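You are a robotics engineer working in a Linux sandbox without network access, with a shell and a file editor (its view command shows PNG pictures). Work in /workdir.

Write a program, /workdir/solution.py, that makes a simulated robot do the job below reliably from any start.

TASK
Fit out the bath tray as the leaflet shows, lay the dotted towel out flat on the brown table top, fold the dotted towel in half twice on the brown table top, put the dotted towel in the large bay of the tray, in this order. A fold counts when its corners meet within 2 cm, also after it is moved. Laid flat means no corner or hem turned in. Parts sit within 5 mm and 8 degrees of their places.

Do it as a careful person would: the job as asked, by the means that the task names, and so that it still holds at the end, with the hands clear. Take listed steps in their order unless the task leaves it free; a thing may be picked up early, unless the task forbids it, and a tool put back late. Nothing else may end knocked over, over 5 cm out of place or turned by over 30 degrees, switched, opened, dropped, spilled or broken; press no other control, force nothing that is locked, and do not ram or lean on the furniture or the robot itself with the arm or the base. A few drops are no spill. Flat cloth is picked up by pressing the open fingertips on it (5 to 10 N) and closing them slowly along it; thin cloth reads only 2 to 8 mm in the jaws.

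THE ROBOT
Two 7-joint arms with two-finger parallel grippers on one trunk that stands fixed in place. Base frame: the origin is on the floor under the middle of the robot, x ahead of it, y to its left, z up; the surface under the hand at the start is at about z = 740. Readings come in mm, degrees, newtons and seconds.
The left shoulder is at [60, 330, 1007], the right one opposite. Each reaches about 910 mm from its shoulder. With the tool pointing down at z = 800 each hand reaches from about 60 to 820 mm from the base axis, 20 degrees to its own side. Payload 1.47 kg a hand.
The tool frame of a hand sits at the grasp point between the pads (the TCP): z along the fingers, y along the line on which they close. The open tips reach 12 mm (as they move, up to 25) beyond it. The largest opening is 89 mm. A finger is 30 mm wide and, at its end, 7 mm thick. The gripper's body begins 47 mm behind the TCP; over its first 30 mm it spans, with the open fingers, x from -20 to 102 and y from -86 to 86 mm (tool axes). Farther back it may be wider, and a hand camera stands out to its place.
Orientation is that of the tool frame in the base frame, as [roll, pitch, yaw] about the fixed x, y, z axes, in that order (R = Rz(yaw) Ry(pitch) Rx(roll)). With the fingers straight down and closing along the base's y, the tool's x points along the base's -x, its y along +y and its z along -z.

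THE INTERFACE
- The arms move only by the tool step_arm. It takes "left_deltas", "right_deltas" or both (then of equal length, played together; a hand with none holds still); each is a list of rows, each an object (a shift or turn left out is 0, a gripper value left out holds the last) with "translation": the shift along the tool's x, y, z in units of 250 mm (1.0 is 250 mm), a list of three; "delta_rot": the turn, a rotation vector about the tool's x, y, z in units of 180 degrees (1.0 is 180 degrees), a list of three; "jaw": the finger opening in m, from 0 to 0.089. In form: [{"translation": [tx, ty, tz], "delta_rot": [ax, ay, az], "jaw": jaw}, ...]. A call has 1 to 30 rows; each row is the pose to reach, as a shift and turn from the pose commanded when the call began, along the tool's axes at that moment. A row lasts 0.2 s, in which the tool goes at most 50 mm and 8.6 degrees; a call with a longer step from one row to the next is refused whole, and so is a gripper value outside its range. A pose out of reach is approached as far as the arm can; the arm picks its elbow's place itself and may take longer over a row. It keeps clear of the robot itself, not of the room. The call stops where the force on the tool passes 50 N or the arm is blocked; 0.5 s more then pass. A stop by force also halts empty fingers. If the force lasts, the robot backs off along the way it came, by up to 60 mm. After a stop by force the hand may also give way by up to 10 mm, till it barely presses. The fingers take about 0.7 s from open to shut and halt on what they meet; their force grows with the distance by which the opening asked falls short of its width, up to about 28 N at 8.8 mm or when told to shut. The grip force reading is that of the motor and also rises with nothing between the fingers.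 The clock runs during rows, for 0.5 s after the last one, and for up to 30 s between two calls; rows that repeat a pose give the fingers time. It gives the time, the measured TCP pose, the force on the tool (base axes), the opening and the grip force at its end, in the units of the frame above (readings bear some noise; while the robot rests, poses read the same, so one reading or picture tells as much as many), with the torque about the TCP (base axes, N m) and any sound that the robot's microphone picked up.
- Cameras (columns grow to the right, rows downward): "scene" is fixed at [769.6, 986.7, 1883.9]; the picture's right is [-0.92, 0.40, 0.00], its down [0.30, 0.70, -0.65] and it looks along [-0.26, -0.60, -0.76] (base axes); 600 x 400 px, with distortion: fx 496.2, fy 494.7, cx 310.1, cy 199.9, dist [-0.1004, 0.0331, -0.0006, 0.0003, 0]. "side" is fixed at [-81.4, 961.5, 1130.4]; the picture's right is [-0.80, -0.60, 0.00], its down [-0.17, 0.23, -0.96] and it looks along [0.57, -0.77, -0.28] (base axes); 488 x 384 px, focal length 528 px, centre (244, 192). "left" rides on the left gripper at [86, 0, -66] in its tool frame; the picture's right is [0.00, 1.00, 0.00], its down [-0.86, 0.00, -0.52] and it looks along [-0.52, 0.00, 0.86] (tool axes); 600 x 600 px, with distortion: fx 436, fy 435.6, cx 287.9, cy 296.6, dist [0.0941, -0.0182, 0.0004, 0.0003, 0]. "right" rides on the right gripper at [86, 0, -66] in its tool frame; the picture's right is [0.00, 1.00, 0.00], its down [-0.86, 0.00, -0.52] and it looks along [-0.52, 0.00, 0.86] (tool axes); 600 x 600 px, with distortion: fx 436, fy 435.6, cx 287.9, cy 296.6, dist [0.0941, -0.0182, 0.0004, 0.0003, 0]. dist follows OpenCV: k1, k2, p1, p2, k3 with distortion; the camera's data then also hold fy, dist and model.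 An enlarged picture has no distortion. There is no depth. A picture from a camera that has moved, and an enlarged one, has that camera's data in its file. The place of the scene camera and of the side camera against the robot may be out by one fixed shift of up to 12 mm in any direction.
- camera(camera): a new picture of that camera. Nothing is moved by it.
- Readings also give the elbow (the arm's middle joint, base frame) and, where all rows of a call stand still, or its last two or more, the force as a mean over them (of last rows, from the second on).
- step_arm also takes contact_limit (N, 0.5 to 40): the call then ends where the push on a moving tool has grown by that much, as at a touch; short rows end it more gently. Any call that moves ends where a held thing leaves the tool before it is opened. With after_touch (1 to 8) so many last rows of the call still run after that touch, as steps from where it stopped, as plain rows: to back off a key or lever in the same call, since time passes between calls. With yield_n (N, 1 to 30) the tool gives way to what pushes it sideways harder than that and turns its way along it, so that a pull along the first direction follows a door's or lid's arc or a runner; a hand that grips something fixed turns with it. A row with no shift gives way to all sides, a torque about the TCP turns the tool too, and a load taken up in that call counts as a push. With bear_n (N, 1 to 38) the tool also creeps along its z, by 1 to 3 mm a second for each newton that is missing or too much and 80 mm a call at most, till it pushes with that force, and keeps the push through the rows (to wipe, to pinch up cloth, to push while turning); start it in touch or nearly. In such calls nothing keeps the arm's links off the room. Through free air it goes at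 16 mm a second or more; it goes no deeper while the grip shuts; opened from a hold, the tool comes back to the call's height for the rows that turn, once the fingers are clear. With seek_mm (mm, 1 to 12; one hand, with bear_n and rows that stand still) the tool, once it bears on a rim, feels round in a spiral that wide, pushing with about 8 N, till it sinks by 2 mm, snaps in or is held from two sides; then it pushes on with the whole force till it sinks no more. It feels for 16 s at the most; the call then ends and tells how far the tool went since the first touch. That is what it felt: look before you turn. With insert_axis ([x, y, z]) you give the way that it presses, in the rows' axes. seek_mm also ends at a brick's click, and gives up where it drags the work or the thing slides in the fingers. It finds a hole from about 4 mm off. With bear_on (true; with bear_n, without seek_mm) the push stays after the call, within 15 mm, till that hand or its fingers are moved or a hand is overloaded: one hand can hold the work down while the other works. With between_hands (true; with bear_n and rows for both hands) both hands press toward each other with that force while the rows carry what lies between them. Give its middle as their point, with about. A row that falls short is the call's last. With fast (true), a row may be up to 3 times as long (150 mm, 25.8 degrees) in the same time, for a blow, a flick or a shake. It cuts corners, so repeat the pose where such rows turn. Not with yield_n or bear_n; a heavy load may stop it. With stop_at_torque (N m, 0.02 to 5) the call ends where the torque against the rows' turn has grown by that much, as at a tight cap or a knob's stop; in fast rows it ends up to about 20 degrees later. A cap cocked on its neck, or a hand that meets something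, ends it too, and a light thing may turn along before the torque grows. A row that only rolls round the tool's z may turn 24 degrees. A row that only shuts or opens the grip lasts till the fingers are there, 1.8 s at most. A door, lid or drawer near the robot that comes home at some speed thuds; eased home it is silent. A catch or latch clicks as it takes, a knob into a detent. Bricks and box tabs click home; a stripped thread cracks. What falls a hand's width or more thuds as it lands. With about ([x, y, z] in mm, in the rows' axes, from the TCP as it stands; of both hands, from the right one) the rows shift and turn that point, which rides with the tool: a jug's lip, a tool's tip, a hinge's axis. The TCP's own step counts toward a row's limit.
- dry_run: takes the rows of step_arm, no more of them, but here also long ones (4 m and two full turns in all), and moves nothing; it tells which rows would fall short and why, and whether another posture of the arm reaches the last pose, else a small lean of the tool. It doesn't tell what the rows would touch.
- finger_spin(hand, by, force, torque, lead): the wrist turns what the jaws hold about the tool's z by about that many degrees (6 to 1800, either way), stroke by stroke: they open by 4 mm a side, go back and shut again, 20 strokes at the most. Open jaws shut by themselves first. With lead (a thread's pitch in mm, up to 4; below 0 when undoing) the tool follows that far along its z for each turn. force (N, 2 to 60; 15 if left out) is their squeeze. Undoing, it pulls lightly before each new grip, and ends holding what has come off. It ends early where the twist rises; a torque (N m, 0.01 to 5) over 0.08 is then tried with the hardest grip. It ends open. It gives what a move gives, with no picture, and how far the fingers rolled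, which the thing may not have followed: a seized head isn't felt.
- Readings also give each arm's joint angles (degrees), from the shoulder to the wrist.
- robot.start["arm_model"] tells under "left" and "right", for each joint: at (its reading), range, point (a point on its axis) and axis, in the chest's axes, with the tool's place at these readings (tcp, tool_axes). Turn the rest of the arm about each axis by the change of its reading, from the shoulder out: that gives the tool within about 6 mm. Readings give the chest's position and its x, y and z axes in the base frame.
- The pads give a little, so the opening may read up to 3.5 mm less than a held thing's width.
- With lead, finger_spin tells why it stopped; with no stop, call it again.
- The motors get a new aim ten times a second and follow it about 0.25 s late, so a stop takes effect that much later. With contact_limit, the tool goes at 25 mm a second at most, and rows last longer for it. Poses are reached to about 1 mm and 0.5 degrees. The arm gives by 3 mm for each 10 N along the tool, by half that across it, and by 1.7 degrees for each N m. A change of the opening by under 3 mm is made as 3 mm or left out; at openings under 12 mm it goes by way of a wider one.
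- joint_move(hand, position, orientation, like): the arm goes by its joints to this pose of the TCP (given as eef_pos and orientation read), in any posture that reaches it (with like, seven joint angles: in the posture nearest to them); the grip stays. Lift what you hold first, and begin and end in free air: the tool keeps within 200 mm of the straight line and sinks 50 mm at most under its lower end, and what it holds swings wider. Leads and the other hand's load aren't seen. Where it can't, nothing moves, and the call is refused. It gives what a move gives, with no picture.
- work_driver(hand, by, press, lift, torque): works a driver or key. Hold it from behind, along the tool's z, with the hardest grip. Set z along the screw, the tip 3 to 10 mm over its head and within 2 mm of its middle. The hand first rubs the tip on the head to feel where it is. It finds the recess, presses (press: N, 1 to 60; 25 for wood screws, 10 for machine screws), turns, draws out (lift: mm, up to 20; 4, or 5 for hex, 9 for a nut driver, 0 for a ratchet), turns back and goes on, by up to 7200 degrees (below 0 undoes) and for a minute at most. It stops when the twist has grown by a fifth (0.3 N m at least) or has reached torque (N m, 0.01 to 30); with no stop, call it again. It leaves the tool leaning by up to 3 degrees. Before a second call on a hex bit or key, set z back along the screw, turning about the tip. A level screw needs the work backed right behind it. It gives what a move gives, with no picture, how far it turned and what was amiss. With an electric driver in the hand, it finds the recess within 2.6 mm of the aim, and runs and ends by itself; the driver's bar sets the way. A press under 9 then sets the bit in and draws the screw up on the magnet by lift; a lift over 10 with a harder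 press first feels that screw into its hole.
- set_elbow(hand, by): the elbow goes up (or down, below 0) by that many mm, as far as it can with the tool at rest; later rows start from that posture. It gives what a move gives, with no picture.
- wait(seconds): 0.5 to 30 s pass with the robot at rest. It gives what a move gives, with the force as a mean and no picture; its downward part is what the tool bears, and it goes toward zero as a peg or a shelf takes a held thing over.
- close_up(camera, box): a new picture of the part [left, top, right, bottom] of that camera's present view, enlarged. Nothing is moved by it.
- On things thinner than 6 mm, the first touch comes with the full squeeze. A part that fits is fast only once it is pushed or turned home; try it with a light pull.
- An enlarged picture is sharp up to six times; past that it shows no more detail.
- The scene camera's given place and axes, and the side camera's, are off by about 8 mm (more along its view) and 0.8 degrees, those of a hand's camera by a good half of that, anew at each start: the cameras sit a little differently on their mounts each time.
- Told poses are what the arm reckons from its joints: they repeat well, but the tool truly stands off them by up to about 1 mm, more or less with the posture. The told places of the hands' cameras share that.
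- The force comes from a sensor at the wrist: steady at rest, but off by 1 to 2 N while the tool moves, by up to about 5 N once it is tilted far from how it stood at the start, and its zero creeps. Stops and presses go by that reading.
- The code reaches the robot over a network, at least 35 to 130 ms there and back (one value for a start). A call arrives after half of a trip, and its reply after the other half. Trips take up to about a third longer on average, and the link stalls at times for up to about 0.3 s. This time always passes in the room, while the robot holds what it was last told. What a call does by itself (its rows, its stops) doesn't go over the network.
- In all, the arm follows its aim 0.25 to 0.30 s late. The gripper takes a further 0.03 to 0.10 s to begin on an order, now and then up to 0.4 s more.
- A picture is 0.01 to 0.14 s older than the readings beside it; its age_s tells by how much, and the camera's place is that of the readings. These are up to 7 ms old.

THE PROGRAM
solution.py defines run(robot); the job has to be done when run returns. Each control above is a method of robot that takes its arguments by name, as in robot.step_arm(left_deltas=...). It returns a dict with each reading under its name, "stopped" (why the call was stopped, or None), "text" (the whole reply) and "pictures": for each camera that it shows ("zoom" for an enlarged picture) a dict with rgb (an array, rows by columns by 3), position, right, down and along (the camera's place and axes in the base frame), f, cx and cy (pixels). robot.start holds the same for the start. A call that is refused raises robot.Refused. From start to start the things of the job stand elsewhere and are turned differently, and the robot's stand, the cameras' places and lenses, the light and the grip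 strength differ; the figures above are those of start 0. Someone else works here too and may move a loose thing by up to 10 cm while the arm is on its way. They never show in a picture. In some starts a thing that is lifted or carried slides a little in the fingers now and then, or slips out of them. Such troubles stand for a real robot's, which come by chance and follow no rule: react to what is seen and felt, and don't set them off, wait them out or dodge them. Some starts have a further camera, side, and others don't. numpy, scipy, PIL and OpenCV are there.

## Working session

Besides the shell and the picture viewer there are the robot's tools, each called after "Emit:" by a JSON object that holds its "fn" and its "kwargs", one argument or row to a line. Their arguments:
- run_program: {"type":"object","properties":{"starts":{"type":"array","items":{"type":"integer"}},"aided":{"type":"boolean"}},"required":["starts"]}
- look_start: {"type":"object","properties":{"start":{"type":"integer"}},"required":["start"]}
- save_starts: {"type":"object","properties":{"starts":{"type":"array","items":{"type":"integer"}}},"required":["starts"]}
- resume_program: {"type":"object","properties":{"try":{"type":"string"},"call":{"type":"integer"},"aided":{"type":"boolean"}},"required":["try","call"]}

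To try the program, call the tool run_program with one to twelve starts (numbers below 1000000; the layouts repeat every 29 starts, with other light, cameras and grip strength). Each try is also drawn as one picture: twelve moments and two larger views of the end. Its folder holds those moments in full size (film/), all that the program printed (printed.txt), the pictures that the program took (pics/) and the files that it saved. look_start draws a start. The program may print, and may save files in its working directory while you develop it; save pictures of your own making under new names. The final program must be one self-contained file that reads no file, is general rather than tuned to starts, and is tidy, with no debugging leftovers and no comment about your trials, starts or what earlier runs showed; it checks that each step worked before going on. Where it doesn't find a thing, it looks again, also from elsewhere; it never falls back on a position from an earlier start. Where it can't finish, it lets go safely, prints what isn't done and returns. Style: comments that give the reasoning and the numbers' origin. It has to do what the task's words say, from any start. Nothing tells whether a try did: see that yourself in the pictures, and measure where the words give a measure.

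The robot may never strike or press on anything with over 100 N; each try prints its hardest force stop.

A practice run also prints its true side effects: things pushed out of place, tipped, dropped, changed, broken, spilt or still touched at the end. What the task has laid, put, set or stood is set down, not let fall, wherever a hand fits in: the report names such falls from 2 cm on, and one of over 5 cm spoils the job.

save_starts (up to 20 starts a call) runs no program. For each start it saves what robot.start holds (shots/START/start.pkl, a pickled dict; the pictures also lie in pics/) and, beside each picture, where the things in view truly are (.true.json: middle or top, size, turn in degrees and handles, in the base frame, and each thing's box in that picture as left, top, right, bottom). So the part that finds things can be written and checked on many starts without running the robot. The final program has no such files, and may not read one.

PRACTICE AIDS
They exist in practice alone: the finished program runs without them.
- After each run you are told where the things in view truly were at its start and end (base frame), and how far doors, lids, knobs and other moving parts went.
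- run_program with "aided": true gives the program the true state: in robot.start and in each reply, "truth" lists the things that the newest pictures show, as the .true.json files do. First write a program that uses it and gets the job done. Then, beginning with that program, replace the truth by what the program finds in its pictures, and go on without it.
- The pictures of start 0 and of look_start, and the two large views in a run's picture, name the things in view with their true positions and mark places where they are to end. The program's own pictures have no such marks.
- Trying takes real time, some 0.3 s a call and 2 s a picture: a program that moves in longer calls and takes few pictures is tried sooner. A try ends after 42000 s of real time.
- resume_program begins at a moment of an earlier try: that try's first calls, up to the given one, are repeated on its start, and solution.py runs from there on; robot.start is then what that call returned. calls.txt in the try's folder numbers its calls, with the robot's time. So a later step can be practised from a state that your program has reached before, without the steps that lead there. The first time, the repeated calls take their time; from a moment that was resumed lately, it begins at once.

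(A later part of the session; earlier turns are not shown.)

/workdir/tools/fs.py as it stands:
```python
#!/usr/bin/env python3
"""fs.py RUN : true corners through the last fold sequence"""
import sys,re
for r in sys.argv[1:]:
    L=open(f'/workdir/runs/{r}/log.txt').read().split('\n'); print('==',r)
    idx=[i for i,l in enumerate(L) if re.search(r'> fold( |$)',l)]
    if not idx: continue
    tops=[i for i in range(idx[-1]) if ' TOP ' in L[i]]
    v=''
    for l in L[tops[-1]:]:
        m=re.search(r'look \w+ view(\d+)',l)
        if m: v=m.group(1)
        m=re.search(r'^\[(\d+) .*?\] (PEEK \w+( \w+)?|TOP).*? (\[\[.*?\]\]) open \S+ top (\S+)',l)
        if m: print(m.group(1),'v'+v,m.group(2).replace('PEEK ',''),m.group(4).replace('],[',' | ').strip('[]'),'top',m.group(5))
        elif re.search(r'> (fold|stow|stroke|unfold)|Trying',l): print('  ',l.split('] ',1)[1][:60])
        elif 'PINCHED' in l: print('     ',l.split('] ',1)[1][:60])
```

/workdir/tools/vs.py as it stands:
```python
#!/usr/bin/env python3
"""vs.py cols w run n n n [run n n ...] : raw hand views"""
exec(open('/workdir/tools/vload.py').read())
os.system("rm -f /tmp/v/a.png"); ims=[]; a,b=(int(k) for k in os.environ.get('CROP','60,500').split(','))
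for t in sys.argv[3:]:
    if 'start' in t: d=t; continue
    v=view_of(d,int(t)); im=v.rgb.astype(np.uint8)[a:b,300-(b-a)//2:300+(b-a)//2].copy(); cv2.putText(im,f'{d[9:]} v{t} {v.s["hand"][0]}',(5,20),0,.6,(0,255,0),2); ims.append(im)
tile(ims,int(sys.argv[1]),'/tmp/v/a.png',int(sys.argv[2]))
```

```bash
cd /workdir && cat src/i_fold.py
```

```text
# ---------------------------------------------------------------------------------------------
# Spreading, folding and stowing the towel
# ---------------------------------------------------------------------------------------------

# A fold's arc: how far along and how high, as shares of the whole way, and the angle at which
# the side hem then leaves the jaws. It stays under the half circle, so that it pulls nothing.
ARC = np.array([(0.15, 0.19, 45), (0.32, 0.36, 75), (0.5, 0.45, 100), (0.72, 0.32, 130),
                (0.9, 0.14, 160), (1, 0, 180)])
TRAIL_ANGLES = (90, 100, 130, 165, 180)


def trail(end, forward, drop, drag):
    """Points for the fingertips that lay down cloth which hangs `drop` below them.

    Its lower end lands while the hand is already moving on, so it trails and is not tucked under.
    """
    marks = ((drop + drag + 25, drop + 35), (0.8 * drop + 0.9 * drag, 0.8 * drop),
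             (0.42 * drop + 0.6 * drag, 0.38 * drop), (30 + 0.2 * drag, 27), (0, 7))
    return [at_height(end - back * forward, TABLE + height) for back, height in marks]


def corner_way(hand, heading, points, edges):
    """Poses through these points, from this heading on, with the tool's x along the edges."""
    way = []
    for point, edge in zip(points, edges):
        down = unit(edge * edge[2] - UP)
        pose = pose_from(point, np.array([edge, np.cross(down, edge), down]).T, heading)
        heading = pose[3]
        way.append(tip_pose(hand, point, heading, pose[4:]))
    return way


def pad_edges(across, forward, angles, tilt=0.7):
    """How the pads' lower edge has to run for a held corner to stay smooth: at 45 to both hems.

    One hem goes `across` to the other hand; the other leaves at these angles from `forward`,
    downward at 90 and backward at 180. A shorter `forward` or a lesser tilt spares the wrist.
    """
    return unit([[*across - cos * forward, tilt * sin] for cos, sin in toward(angles)])


def mirrored(tip, target):
    """A tip as it lies once it is folded over onto the target."""
    forward = unit(target - tip.place)
    return Tip(target, tip.inward - 2 * forward * (tip.inward @ forward))


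def fold_way(pinch, other, target, floor, tilt):
    """Poses that take a pinch over the arc, with a hem spanned from it to the other pinch."""
    tip = pinch.tip
    start, end = tip.bite(pinch.bite), mirrored(tip, target).bite(pinch.bite)
    forward, across = unit(end - start), other.tip.place - tip.place
    across = unit(across - forward * (across @ forward))
    points = at_height(start + ARC[:, :1] * (end - start), floor + 7 + ARC[:, 1] * norm(end - start))
    slant = (tip.inward @ across) / (tip.inward @ forward)      # 1 at a corner, 0 square on a hem
    edges = pad_edges(across, slant * forward, ARC[:, 2], slant * tilt)
    facing = np.sign(tool_axes(pinch.pose)[:2, 0] @ across)
    return corner_way(pinch.hand, pinch.pose[3], points, facing * edges)


def by_hands(frame, wanted):
    """These corners of the frame, the near and then the far ones, each by the hand on its side."""
    for pair in sorted({k // 2 for k in wanted}):
        yield {('right', 'left')[k % 2]: frame[k] for k in wanted if k // 2 == pair}


class Folder(ClothHands):
    """Each step looks first, does one thing, and gives the step that is to follow.

    The towel is laid out beside the tray with its long hems across. Its far half is folded
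    toward the robot and then its left half to the right, so that all corners end near right.
    """

    def __init__(self, cell):
        super().__init__(cell)
        self.shunned = []       # places where pinching has led nowhere
        self.kept = []          # pinches that were kept from one laying down to the next
        self.touch_ups = []     # what has been tried since the towel was last laid or folded
        self.targets = []       # the corners on which the last fold was to come down
        self.corner = self.find_room()

    def tray_side(self):
        return self.cell.things[TRAY].skin[:, 1].max()

    def find_room(self):
        """Where the flat towel's far right corner had best be, for the hands to do both folds."""
        nearest = np.array([self.cell.table_edge + SHORT, self.tray_side()])
        points = self.cell.obstacles()[::2]
        tree = cKDTree(points[points[:, 2] < TABLE + 30, :2])

        def room(corner):
            inwards = toward([45, -45, 145, 225])
            tips = list(map(Tip, corner + grid((-SHORT, 0), (0, LONG)), inwards))
            tips += [tips[1], Tip(corner - (SHORT / 2 + 22) * AHEAD, LEFTWARD)]
            pinches = list(map(Pinch, ('right', 'left') * 3, tips, (-1, 1, 1, -1, 1, 1)))
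            poses = [pinch.pose for pinch in pinches] + [pinches[4].hover]
            towel = corner + grid(np.linspace(-SHORT, 0, 30), np.linspace(0, LONG, 30))
            gaps = [clearance(pose, BITE + 10, points) for pose in poses]
            gaps += [505 - spare_reach(pinch.hand, pinch.pose) for pinch in pinches]
            gaps += [2 * (corner[0] - nearest[0]), 2 * tree.query(towel)[0].min()]
            strain = sum(pinch.strain for pinch in pinches)
            return -np.exp(-np.array(gaps) / 10).sum() - strain / 15 - corner[0] / 80

        return max(nearest + grid(range(5, 110, 6), range(45, 200, 10)), key=room)

    # Spreading ---------------------------------------------------------------------------------

    def promise(self, pinch):
        tried = sum(norm(place - pinch.tip.place) < 40 for place in self.shunned)
        return pinch.tip.score - 0.4 * tried

    def merit(self, pair):
        """How much two pinches promise: most do two true corners with a long hem between them."""
        left, right = (self.cell.pose(pinch.hand) if pinch.hand in self.holds else pinch.pose
                       for pinch in pair)
        line = (left - right)[:2]
        swing = wrap(angle_of(line) - 90)
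        if norm(line) < 170 or abs(swing) > 120:
            return -np.inf
        merit = min(norm(line), 300) / 600 - abs(swing) / 900 - 0.8 * (norm(line) > LONG + 10)
        for pinch in pair:
            if pinch.hand not in self.holds:
                tip, to_other = pinch.tip, -SIDE[pinch.hand] * unit(line)
                merit += self.promise(pinch)
                if tip.hems is not None:
                    merit += (tip.hems @ to_other > 0.85) @ [0.5, -0.3]
                # Turning to the hang should not wind the cloth round.
                twist = wrap(angle_of(tip.inward) - angle_of(to_other))
                merit -= abs(pinch.pose[3] - 180 * SIDE[pinch.hand] - swing - twist) / 600
        return merit

    def choose(self, tips):
        """Pinches for the empty hands; a single one if no two hands can take it at once."""
        options = {}
        for hand in SIDE:
            pinches = (Pinch(hand, tip, facing) for tip in tips for facing in (1, -1))
            options[hand] = ([self.holds[hand]] if hand in self.holds
                             else list(filter(self.can_pinch, pinches)))
        best = max(itertools.product(*options.values()), key=self.merit, default=None)
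        if best and self.merit(best) > -1:
            # The near one first: it can then lean out from under the other's forearm.
            return sorted((pinch for pinch in best if pinch.hand not in self.holds),
                          key=lambda pinch: pinch.pose[0])
        singles = options['left'] + options['right']
        if self.holds or not singles:
            raise Trouble('the towel offers no place to take it by')
        return [max(singles, key=self.promise)]

    def stretch(self):
        """Hang the towel between the hands and part them till it is taut; gives the span."""
        cell = self.cell
        poses = {hand: cell.pose(hand) for hand in SIDE}
        left, right = (fingertips(pose) for pose in poses.values())
        apart, swing = norm((left - right)[:2]), wrap(angle_of(left - right) - 90)
        span = min(apart - 10, 330)
        start, top = (left + right) / 2, at_height(self.corner + [-260, LONG / 2], TABLE + 330)
        ways = {hand: [] for hand in SIDE}
        for share, rise in ((0, 0.25), (0.25, 0.65), (0.5, 0.9), (0.75, 1), (1, 1)):
            middle = start + (top - start) * [share, share, rise]
            half = toward(90 + (1 - share) * swing) * (apart + rise * (span - apart)) / 2
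            for hand, pose in poses.items():
                heading = pose[3] + share * (180 * SIDE[hand] - pose[3])
                ways[hand].append(tip_pose(hand, middle + [*SIDE[hand] * half, 0], heading))
        self.carry(kept_apart(ways), 45)
        cell.glide({hand: shifted(way[-1], [0, SIDE[hand] * (440 - span) / 2, 0])
                    for hand, way in ways.items()}, step=5, contact_limit=2.5)
        return norm(fingertips(cell.pose('left')) - fingertips(cell.pose('right')))

    def lay(self, span, drop, drag, facings=None):
        """Go from the hang down and ahead to where the far hem is to lie."""
        def plan(shift, swing):
            ways = {}
            for hand, side in SIDE.items():
                end = self.corner + shift + [-0.7 * BITE, 0.7 * BITE + span * (side > 0)]
                # Dragging draws the near hem out; the hands keep 225 from the robot's middle.
                points = trail(end, AHEAD, drop, min(drag, end[0] - drop - 250))
                edges = np.eye(3)[[0] * len(points)]
                if facings:
                    edges = facings[hand] * pad_edges(-side * LEFTWARD, swing * AHEAD, TRAIL_ANGLES)
                ways[hand] = corner_way(hand, 180 * side, points, edges)
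            return ways

        shifts = ([0, 0], [-8, 10], [10, -10], [-16, 25], [-30, 45], [-45, 70])
        self.carry(self.first_clear(plan(shift, swing)
                                    for shift in shifts for swing in (1, 0.6, 0.25)), 35)

    def lay_open(self, span):
        """Lay it by a diagonal or a short hem, so that its other two corners lie open.

        By a diagonal, the half that hung toward the robot ends on top. The hand whose long hem
        runs along that half keeps its hold, and the other is to take that hem's far end.
        """
        keeper, drop = 'right', LONG - 25
        if span > LONG - 50:
            keeper, drop = min(('right', 'left'), key=lambda hand: self.holds[hand].long_side), 245
        self.lay(span - 10, drop, min(self.corner[0] - self.cell.table_edge - drop - 50, 30))
        pinch, freed = self.holds[keeper], [OTHER[keeper]]
        if pinch.tip.hems is None and span < 430 or self.kept.count(pinch) == 2:
            freed.append(keeper)
        self.kept.append(pinch)
        self.shunned = [self.cell.place(freed[0])[:2]]
        for hand in freed:
            self.let_go(hand, SIDE[hand] * LEFTWARD)

    def draw_out(self, hand):
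        """Lift the towel with one hand, and lay it down at its full length along the table."""
        cell = self.cell
        if self.holds.pop(OTHER[hand], None):
            cell.grip(OPEN, OTHER[hand])
        cell.park(OTHER[hand])
        pose, outward = cell.pose(hand), SIDE[hand] * LEFTWARD
        roll = np.clip(wrist_roll(hand, pose), -150, 150)

        def with_roll(point):
            heading = angle_of(point - shoulder(hand)) + SIDE[hand] * (180 + roll)
            return tip_pose(hand, point, heading)

        end = np.array([self.corner[0] - 190, self.tray_side() + 330]) + 235 * outward
        ways = self.first_clear({hand: list(map(with_roll, trail(end, outward, 390, drag)))}
                                for drag in (20, -50, -110))
        cell.travel(hand, with_roll(at_height(fingertips(pose), TABLE + 430)))
        self.carry(ways, 45)
        self.centre = end - 210 * outward
        self.let_go(hand, outward)

    def put_down(self):
        """Leave the towel to the hand that more surely has a corner."""
        self.draw_out(max(self.holds, key=lambda hand: self.holds[hand].tip.score))

    def spread(self, corners=()):
        """Take the towel by two points and lay it down anew; the span tells which they were."""
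        cell = self.cell
        tips = [Tip(corner.bite(max(corner.missing - 3, 0)), corner.inward) for corner in corners]
        pinches = self.choose(tips or self.overview(520).tips())
        self.shunned += [pinch.tip.place for pinch in pinches]
        self.take(*pinches)
        self.shunned, self.touch_ups = [], []
        self.centre = self.corner + [-SHORT / 2, LONG / 2]
        facings = {hand: pinch.long_side or np.sign(
            cell.axes(hand)[:, 0] @ (cell.place(OTHER[hand]) - cell.place(hand)))
            for hand, pinch in self.holds.items()}
        span = self.stretch() if len(self.holds) == 2 else 0
        # Between the jaws a short hem spans about 270, a long one 360 and a diagonal 440.
        if 320 < span < 400:
            self.lay(span - 1, SHORT - 0.7 * BITE, 100, facings)
            for hand, side in SIDE.items():
                self.let_go(hand, unit(AHEAD + side * LEFTWARD))
            return self.smooth
        if span > 235:
            self.lay_open(span)
        else:
            self.put_down()
        return self.spread

    def smooth(self):
        """See to the corners and pull out wrinkles; fold the towel once it lies flat."""
        cloth, done = self.overview(520), self.touch_ups
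        frame = cloth.frame()
        turned_in = [k for k in range(4) if frame[k].missing > 7.5]
        slacks = [SHORT, SHORT, LONG, LONG] - cloth.sides()
        if slacks.max() > 50 or cloth.area < 0.88 * LONG * SHORT:
            return self.spread
        if turned_in and all(done.count(k) < 2 for k in turned_in):
            done += turned_in
            for corners in by_hands(frame, turned_in):
                self.stroke(corners)
        elif turned_in or slacks[:2].max() > 18 or cloth.area < 0.95 * LONG * SHORT:
            # What strokes don't bring out is tucked under; taken by its near hem, it turns over.
            return self.spread(frame[:2])
        elif slacks[2:].max() > 10 and done.count('tug') < 3:
            done.append('tug')
            right, left = frame[:2] if slacks[2] > slacks[3] else frame[2:]
            # 10 mm past taut and back, so that the cloth does not snap back.
            pulls = np.outer(slacks[2:].max() + [10, 3], unit(left.place - right.place)) / 2
            self.slide({'right': right, 'left': left}, {'right': -pulls, 'left': pulls})
        else:
            pinches = [self.fitting('right', frame[2], 1), self.fitting('left', frame[3], -1)]
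            self.fold(pinches, [corner.place for corner in frame[:2]], 1)
            return self.fold_again
        return self.smooth

    # Folding -----------------------------------------------------------------------------------

    def fold(self, pinches, targets, layers):
        """Take an end by two places and lay them over onto the same two of the other end."""
        floor = TABLE + layers * LAYER
        ways = self.first_clear({pinch.hand: fold_way(pinch, other, target, floor, tilt)
                                 for pinch, other, target in zip(pinches, pinches[::-1], targets)}
                                for tilt in (0.7 / layers, 0.3 / layers, 0))
        self.take(*pinches)
        self.carry(ways)
        self.centre = self.centre + (targets[0] - pinches[0].tip.place) / 4
        self.targets, self.touch_ups = targets[:3 - layers], []
        for pinch, target in zip(pinches[::-1], targets[::-1]):
            self.let_go(pinch.hand, -mirrored(pinch.tip, target).inward, floor, pinch.bite - 12)

    def true_up(self, cloth, layers):
        """See that the corners on top lie flat on their targets; tells if anything was done."""
        corners, frame = cloth.corners(), cloth.frame()
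        for hand, target, outer in zip(('right', 'left'), self.targets, frame):
            near = [each for each in corners if norm(each.place - target) < 40]
            if not near and hand not in self.touch_ups:
                self.touch_ups.append(hand)
                outer.missing = max(outer.missing, 10)
                self.stroke({hand: outer}, (2 * layers - 1) * LAYER)
                return True
        return False

    def fold_again(self):
        """Fold the strip's left end over: its two corners in one hand, its crease in the other."""
        cloth = self.overview(440)
        if np.abs(cloth.sides() - np.repeat((SHORT / 2, LONG), 2)).max() > 30:
            return self.unfold
        if self.true_up(cloth, 1):
            return self.fold_again
        frame = cloth.frame()
        right, left = (far.place + 22 * unit(near.place - far.place)
                       for near, far in zip(frame, frame[2:]))
        pinches = [self.fitting('right', frame[1], 1, 44),
                   self.fitting('left', Tip(left, right - left), -1, 38)]
        self.fold(pinches, [frame[0].place, right], 2)
        return self.stow

    def unfold(self):
        """A pinch with both fingers on the cloth takes the top layer alone; the rest falls open."""
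        corner = self.overview(440).frame()[0]
        self.take(Pinch('right', Tip(corner.bite(30), corner.inward, free=0), -1, 44))
        self.put_down()
        return self.spread

    def stow(self):
        """Take all layers at the open end, and trail it into the bay over the tray's far wall."""
        cell, cloth = self.cell, self.overview(340)
        if np.abs(cloth.sides() - np.repeat((SHORT / 2, LONG / 2), 2)).max() > 30:
            return self.unfold
        if self.true_up(cloth, 2):
            return self.stow
        cell.park('left')
        cell.view_tray()
        tray, hem = cell.things[TRAY], cloth.middle(0, 2)
        floor = tray.world(BAY_FLOOR)
        pinch = Pinch('right', hem, 1, STOW_BITE)
        way = [tip_pose('right', at_height(hem.bite(depth), TABLE + height), pinch.pose[3])
               for depth, height in ((80, 110), (130, 200), (130, 300))]
        marks = ((150, 295), (155, 180), (90, 145), (10, 80), (-30, 35), (pinch.bite - 108, 14))
        way += [tip_pose('right', floor + tray.axes @ [ahead, 0, height], wrap(tray.yaw) - 270)
                for ahead, height in marks]
        ways = self.first_clear([{'right': way}])
        self.take(pinch)
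        self.carry(ways)
        self.centre = floor[:2]
        self.let_go('right', -tray.axes[:2, 0], floor[2] + 3 * LAYER)
        return self.inspect

    def inspect(self):
        cloth = self.overview(340, 'right')
        return None

    def recover(self):
        """Let go of what lies on the table, lay down what still hangs, and draw back."""
        cell = self.cell
        self.holds = {hand: pinch for hand, pinch in self.holds.items() if self.has_cloth(hand)}
        for hand in SIDE:
            if cell.place(hand)[2] < TABLE + 80:
                self.holds.pop(hand, None)
                cell.grip(30, hand)
                cell.glide({hand: lifted_to(cell.pose(hand), TABLE + 150)})
        if self.holds:
            self.put_down()
        for hand in SIDE:
            cell.park(hand)
        cell.straighten()

    def run(self, step=None):
        step, repeats = step or self.spread, 0
        with contextlib.suppress(Trouble):
            self.recover()
        for _ in range(ROUNDS):
            try:
                following = step()
            except Trouble as trouble:
                print(f'Trying again: {trouble}.')
                following, repeats = step, repeats + 3
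                with contextlib.suppress(Trouble):
                    self.recover()
            if following is None:
                return
            repeats = repeats + 1 if following == step else 0
            step = following if repeats < 10 else self.spread
        raise Trouble('the towel is not done')


ROUNDS = 30
STOW_BITE = 60
```

```bash
cd /workdir && cat tools/fv.py; for s in 116 119 121 127 138 141; do echo "$s: $(grep -E ' TOP |> (fold |stroke|slide|spread|unfold)' runs/032_start$s/log.txt | sed -E 's/.*TOP view([0-9]+).*/v\1/; s/.*> ([a-z_]+).*/\1/' | tr '\n' ' ')"; done
```

```text
#!/usr/bin/env python3
"""fv.py cols w R run n n [run n ..]: rectified top views round the towel (x up, y left), true corners marked"""
exec(open('/workdir/tools/vload.py').read())
cols,W,R=map(int,sys.argv[1:4]); ims=[]
for t in sys.argv[4:]:
    if 'start' in t: d=t; continue
    if t[0]=='R': R=int(t[1:]); continue
    v=view_of(d,int(t)); tw=v.raw.get('dotted towel'); c=np.array(tw['centre'][:2]) if tw else np.array([float(k) for k in os.environ['C'].split(',')])
    g=np.linspace(R,-R,W); X,Y=np.meshgrid(g+c[0],g+c[1],indexing='ij'); z=float(os.environ.get('Z',745))
    P=v.project(np.stack([X.ravel(),Y.ravel(),np.full(W*W,z)],1)).reshape(W,W,2).astype(np.float32)
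    im=cv2.remap(v.rgb.astype(np.uint8),P[...,0],P[...,1],cv2.INTER_CUBIC)
    if tw:
        for k,p in enumerate(tw['own_corners']):
            q=(int((c[1]+R-p[1])/(2*R)*W),int((c[0]+R-p[0])/(2*R)*W)); cv2.circle(im,q,2,(255,0,0),-1); cv2.putText(im,str(k),(q[0]+3,q[1]-3),0,.4,(255,0,0),1)
    cv2.putText(im,f'{d[9:]} v{t}',(3,14),0,.5,(0,255,0),1); ims.append(im)
tile(ims,cols,'/tmp/v/a.png')
116: spread v62 spread v70 v78 stroke v79 stroke v80 fold v89 fold v98 v104 
119: spread v71 spread v79 v87 stroke v88 fold v97 fold v106 v112 
121: spread v106 spread v118 spread v128 v137 spread v138 v147 fold v156 stroke v157 fold v166 v172 
127: spread v98 spread v106 v114 stroke stroke v115 fold v124 fold v133 v139 
138: spread v44 spread v49 spread v58 v67 stroke v68 slide v69 fold v78 fold v87 v93 
141: spread v71 spread v79 v87 stroke stroke v88 stroke v89 spread v98 stroke v99 fold v108 fold v117 v123 
```

```bash
cd /workdir && python3 tools/fv.py 4 440 240 032_start116 80 89 R140 98 104 032_start119 R240 88 97 R140 106 112 032_start121 R240 147 157 R140 166 172
```

```text
(no output)
```

View /tmp/v/a.png

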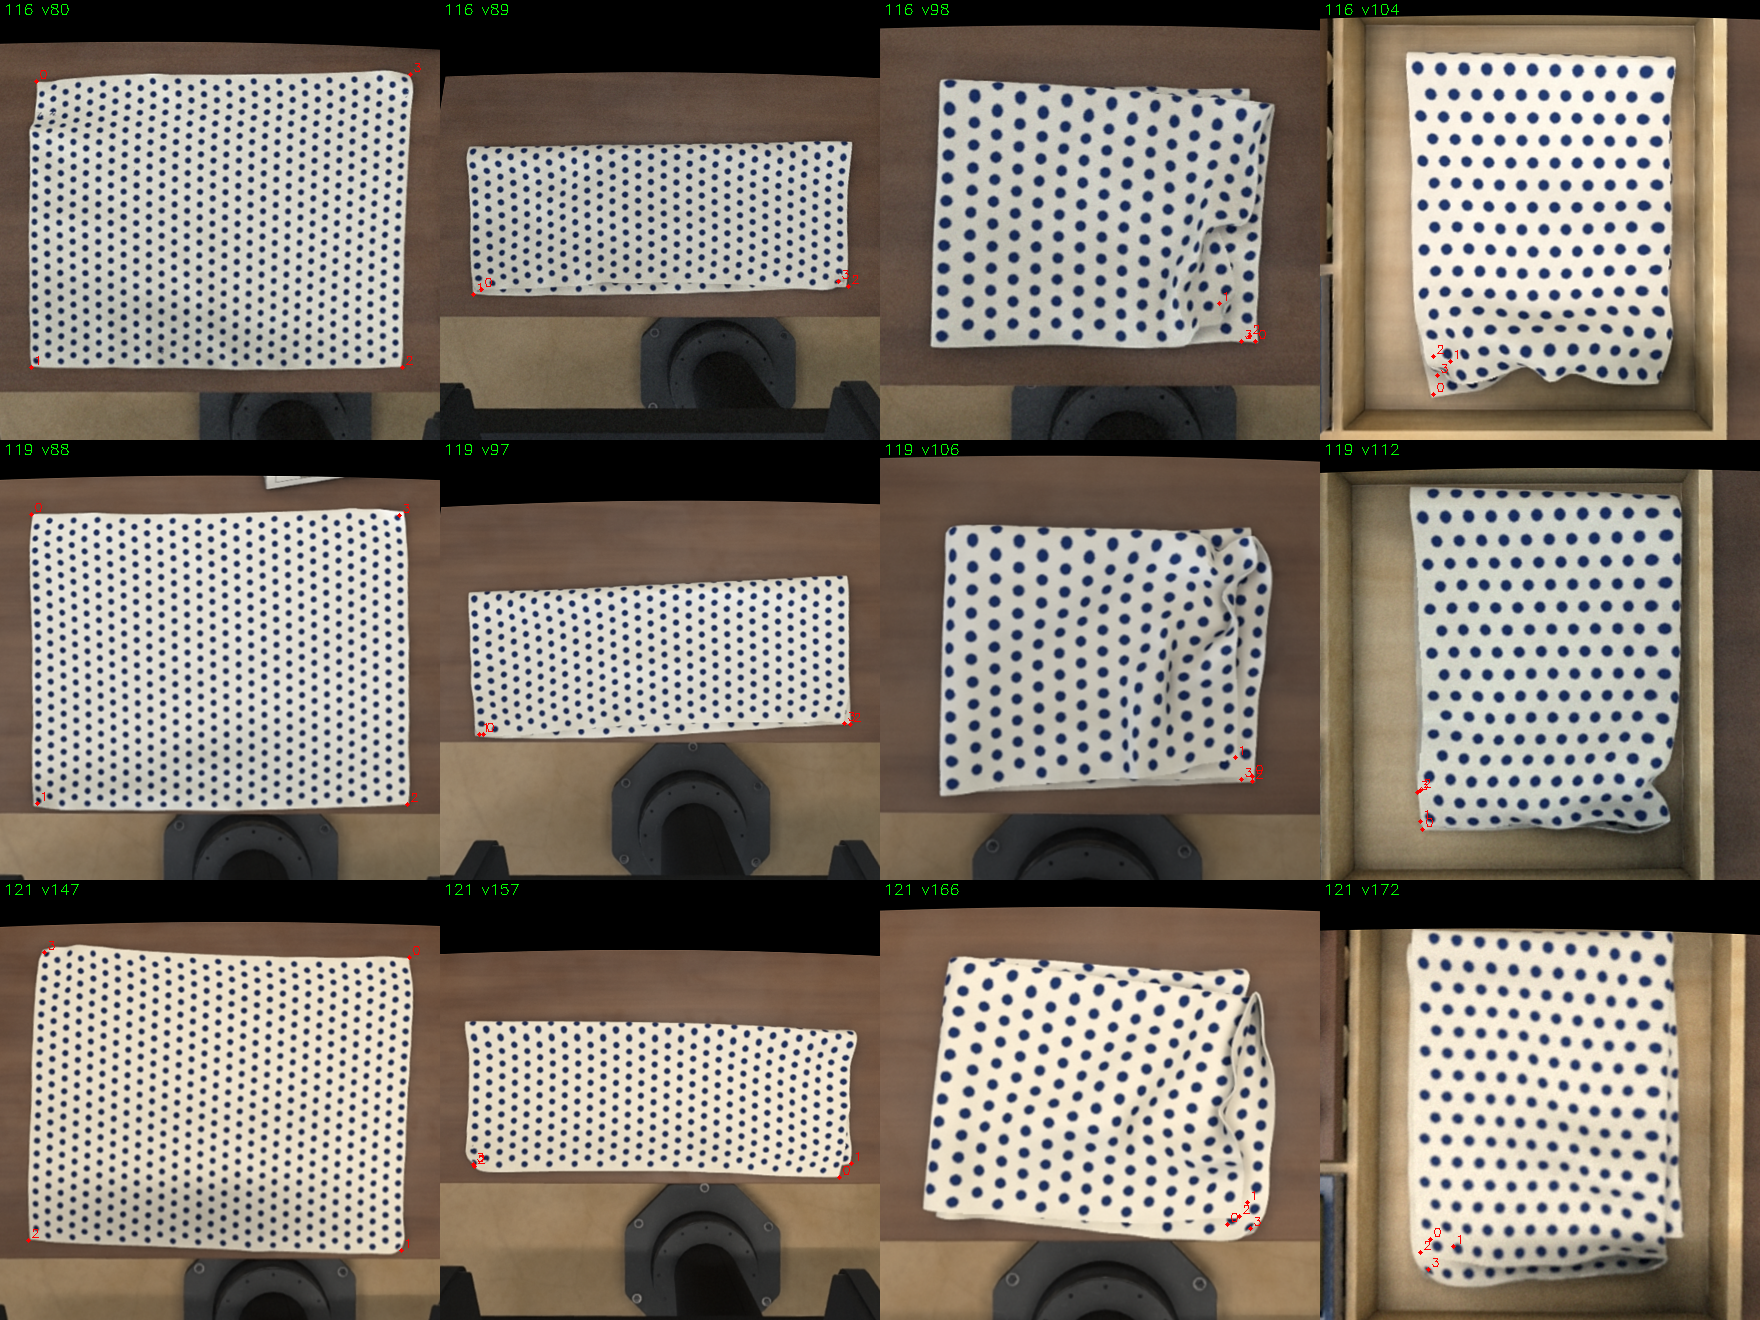

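```bash
cd /workdir; CROP=60,540 python3 tools/vs.py 6 320 032_start119 100 102 105 109 110 111 032_start127 127 129 132 136 137 138 032_start121 160 162 165 169 170 171
```

```text
(no output)
```

View /tmp/v/a.png

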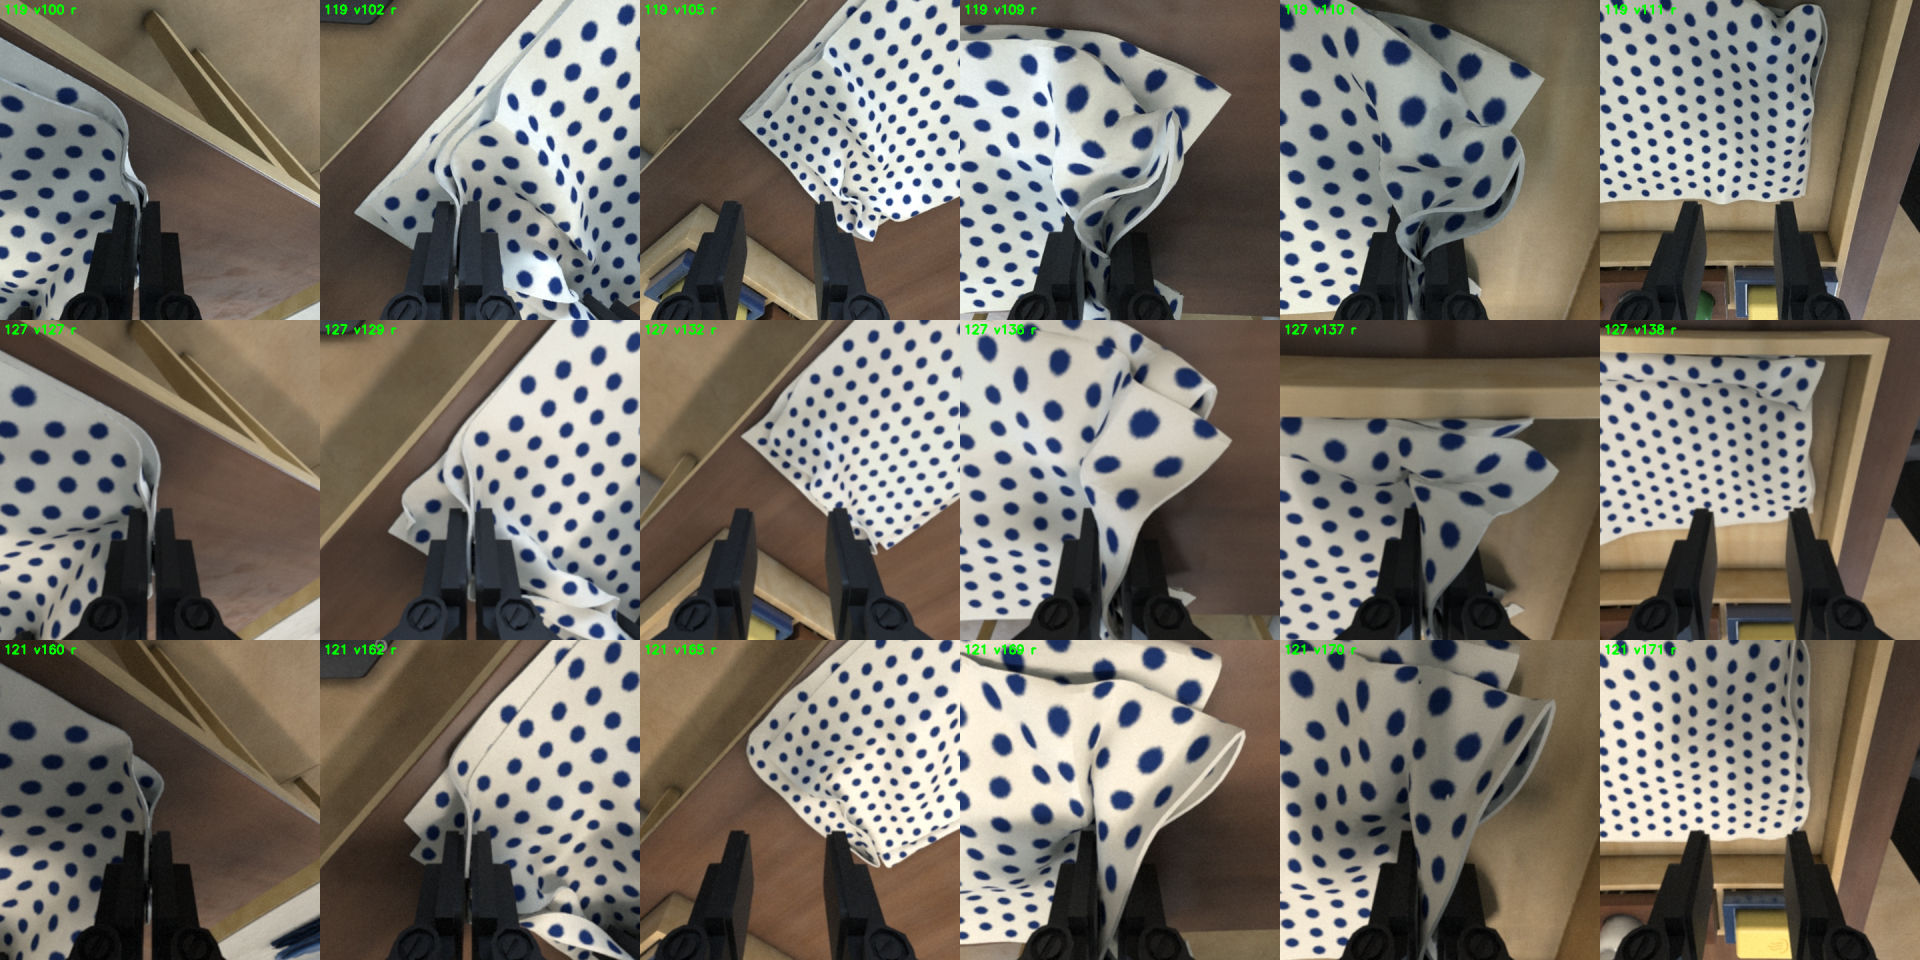

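```bash
cd /workdir && python3 tools/fv.py 4 400 240 032_start127 115 124 R140 133 139 032_start138 R240 69 78 R140 87 93 032_start141 R240 99 108 R140 117 123
```

```text
(no output)
```

View /tmp/v/a.png

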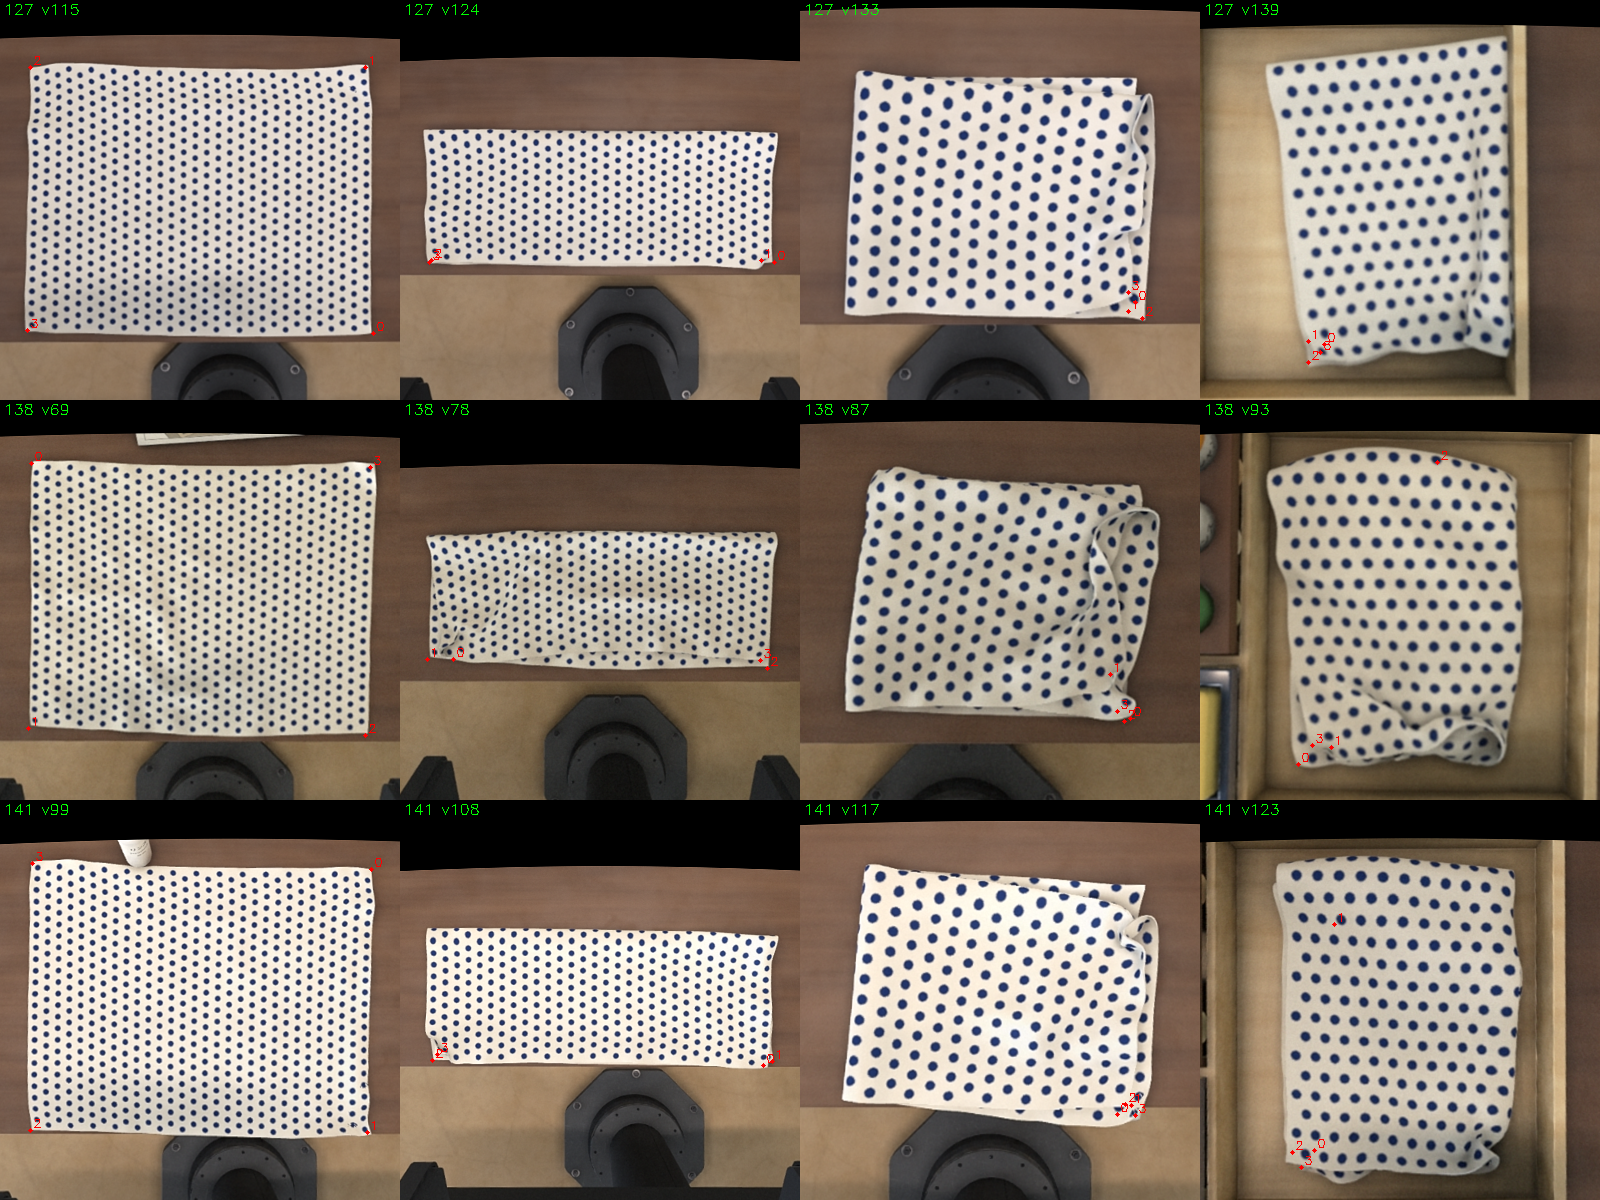

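```bash
cd /workdir && for s in 87 92 100 115; do echo "== $s"; sed -n '/> stow/,$p' runs/027_start$s/log.txt | grep -E "TOP|PINCHED|> take" | sed -E 's/ open.*//; s/area [0-9.]+//' | cut -c1-150; done; sed -n '/> stow/,$p' runs/032_start127/log.txt | sed 's/ q\[.*//' | cut -c1-330 | grep -v PEEK | head -40
```

```text
== 87
[385 893s 4754r] TOP view79  [[488,179,744],[476,162,741],[488,199,748],[467,210,743]]
[388 901s 4783r] > take right:[<pt 416,-9 a91 s1.00 f1.0>,1] 55
[395 915s 4911r] PINCHED {right:3.7}
[402 933s 5148r] TOP view84  [[588,-356,750],[557,-331,747],[580,-354,753],[594,-335,750]]
== 92
[386 898s 5329r] TOP view77  [[533,9,741],[551,4,754],[553,34,749],[537,40,751]]
[389 905s 5344r] > take right:[<pt 460,-167 a86 s1.00 f1.0>,1] 85
[396 919s 5431r] PINCHED {right:9.9}
[403 937s 5587r] TOP view82  [[641,-509,753],[632,-516,752],[622,-520,756],[645,-489,757]]
== 100
[348 730s 3720r] TOP view69  [[587,-25,741],[579,-24,744],[582,-3,741],[587,0,745]]
[351 737s 3737r] > take right:[<pt 521,-207 a94 s1.00 f1.0>,1] 70
[358 748s 3839r] PINCHED {right:8.0}
[365 766s 4085r] TOP view74  [[684,-538,747],[680,-537,757],[682,-531,757],[674,-519,755]]
== 115
[502 1088s 6136r] TOP view100  [[603,124,741],[554,115,741],[591,130,743],[573,144,741]]
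[505 1096s 6152r] > take right:[<pt 522,-61 a92 s1.00 f1.0>,1] 70
[512 1110s 6251r] PINCHED {right:10.1}
[519 1129s 6515r] TOP view105  [[665,-416,747],[691,-395,747],[688,-392,751],[685,-380,752]]
[459 880s 4059r] > stow
[460 884s 4067r]   . step_ r11 [364.0,-540.6,1019.4,-113.5,0.0,0.1] F[0.5,-1.2,1.0] w88.7 g0
[461 888s 4076r]   . step_ l13 [409.5,-18.6,981.3,179.9,20.9,0.2] F[-0.2,-0.5,0.7] w88.4 g0
[462 888s 4077r]   look left view133
[462 888s 4078r] TOP view133 area 0.272 [[406,-117,741],[400,-112,745],[395,-122,749],[413,-112,754]] open 0.26 top 762.0  frame [[396,-122],[401,86],[563,-132],[563,78]] sides [167,162,209,210] blunt [2,1,11,1] tips [<pt 569,78 a-142 s0.20 f1.0>,<pt 398,87 a-46 s0.20 f1.0>,<pt 394,-123 a40 s0.20 f1.0>,<pt 564,-117 a154 s0.07 f1
[463 893s 4087r]   . step_ l14 [363.0,540.3,1018.7,259.8,-0.2,0.0] F[-0.7,-1.1,0.3] w88.4 g0
[464 896s 4092r]   . step_ r11 [644.7,-347.6,978.1,-195.0,-0.4,-0.2] F[0.4,-1.5,1.3] w88.7 g0
[465 896s 4094r]   look right view134
[465 896s 4094r]   recheck True <tray [573.4,-395.5,761.0] y0.5 t0.0 s0.96> true[574.0,-350.0,761.0] y0.0 t0
[465 896s 4094r] > take right:[<pt 480,-127 a89 s1.00 f1.0>,1] 70
[466 898s 4099r]   . step_ r7 [480.0,-102.1,903.6,-180.8,0.3,-0.2] F[0.6,-1.8,1.0] w88.7 g0
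[467 898s 4100r]   look right view135
[467 898s 4100r] > close_on right:[<pt 480,-127 a89 s1.00 f1.0>,1] 70
[468 900s 4105r]   . step_ r3 [479.7,-102.0,784.8,-180.8,0.0,0.3] F[0.5,-1.1,0.9] w69.9 g0
[469 903s 4115r]   . step_ r7 [481.1,-101.6,762.1,-180.8,0.1,0.4] F[0.1,-2.0,2.9] w69.9 g0
[469 903s 4115r]   . stopped: stopped in row 7 (right hand): the force on the tool changed by as much as was asked; the 
[470 904s 4122r]   . step_ r1 [478.5,-103.4,766.8,-180.7,-0.1,2.2] F[0.5,-1.4,0.7] w69.9 g0
[471 905s 4131r]   . step_ r3 [480.2,-102.7,760.8,-180.8,0.1,2.7] F[0.5,-1.5,2.0] w69.9 g0
[471 905s 4131r]   . stopped: stopped in row 3 (right hand): the force on the tool changed by as much as was asked; the 
[472 909s 4170r]   . step_ r16 [482.1,-69.7,769.8,-181.1,0.3,3.9] F[0.1,-3.8,9.9] w9.6 g26
[473 910s 4185r]   . step_ r2 [478.3,-66.8,786.1,-180.7,-0.4,0.0] F[0.5,-1.4,0.4] w8.1 g21
[473 910s 4185r] PINCHED {right:8.1}
[474 910s 4187r]   look right view136
[475 917s 4261r]   . step_ r30 [723.9,-423.5,1035.8,-269.3,4.4,-0.5] F[0.4,-1.2,0.1] w6.7 g19
[476 922s 4307r]   . step_ r14 [526.8,-425.5,785.2,-269.4,0.4,0.0] F[0.7,-1.5,2.3] w6.7 g19
[477 922s 4310r]   look right view137
[477 922s 4310r] > let_go right [-1.0,-0.0] 751.7
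[478 923s 4324r]   . step_ r4 [511.7,-425.6,783.0,-269.4,-0.3,0.1] F[0.4,-1.6,0.9] w30.4 g0
[479 926s 4345r]   . step_ r9 [487.5,-426.0,775.7,-269.4,0.1,-0.1] F[0.6,-1.5,1.4] w30.4 g0
[480 927s 4353r]   . step_ r3 [516.8,-425.6,886.0,-269.4,0.0,-0.1] F[0.4,-1.4,0.3] w30.4 g0
[481 927s 4354r]   look right view138
[481 927s 4354r] > inspect
[482 931s 4360r]   . step_ r15 [501.8,-425.7,983.1,-180.0,20.9,0.3] F[0.7,-1.3,0.8] w88.7 g0
[483 931s 4362r]   look right view139
[483 931s 4362r] TOP view139 area 0.270 [[474,-358,747],[476,-347,747],[461,-347,747],[468,-355,757]] open 0.25 top 779.0  frame [[475,-486],[458,-343],[690,-499],[678,-315]] sides [216,222,144,184] blunt [2,3,14,1] tips [<pt 676,-312 a-120 s0.19 f1.0>,<pt 457,-346 a-37 s0.17 f1.0>,<pt 466,-483 a22 s0.13 f1.0>,<pt 691,-483 a154 
[483 931s 4362r] END
```

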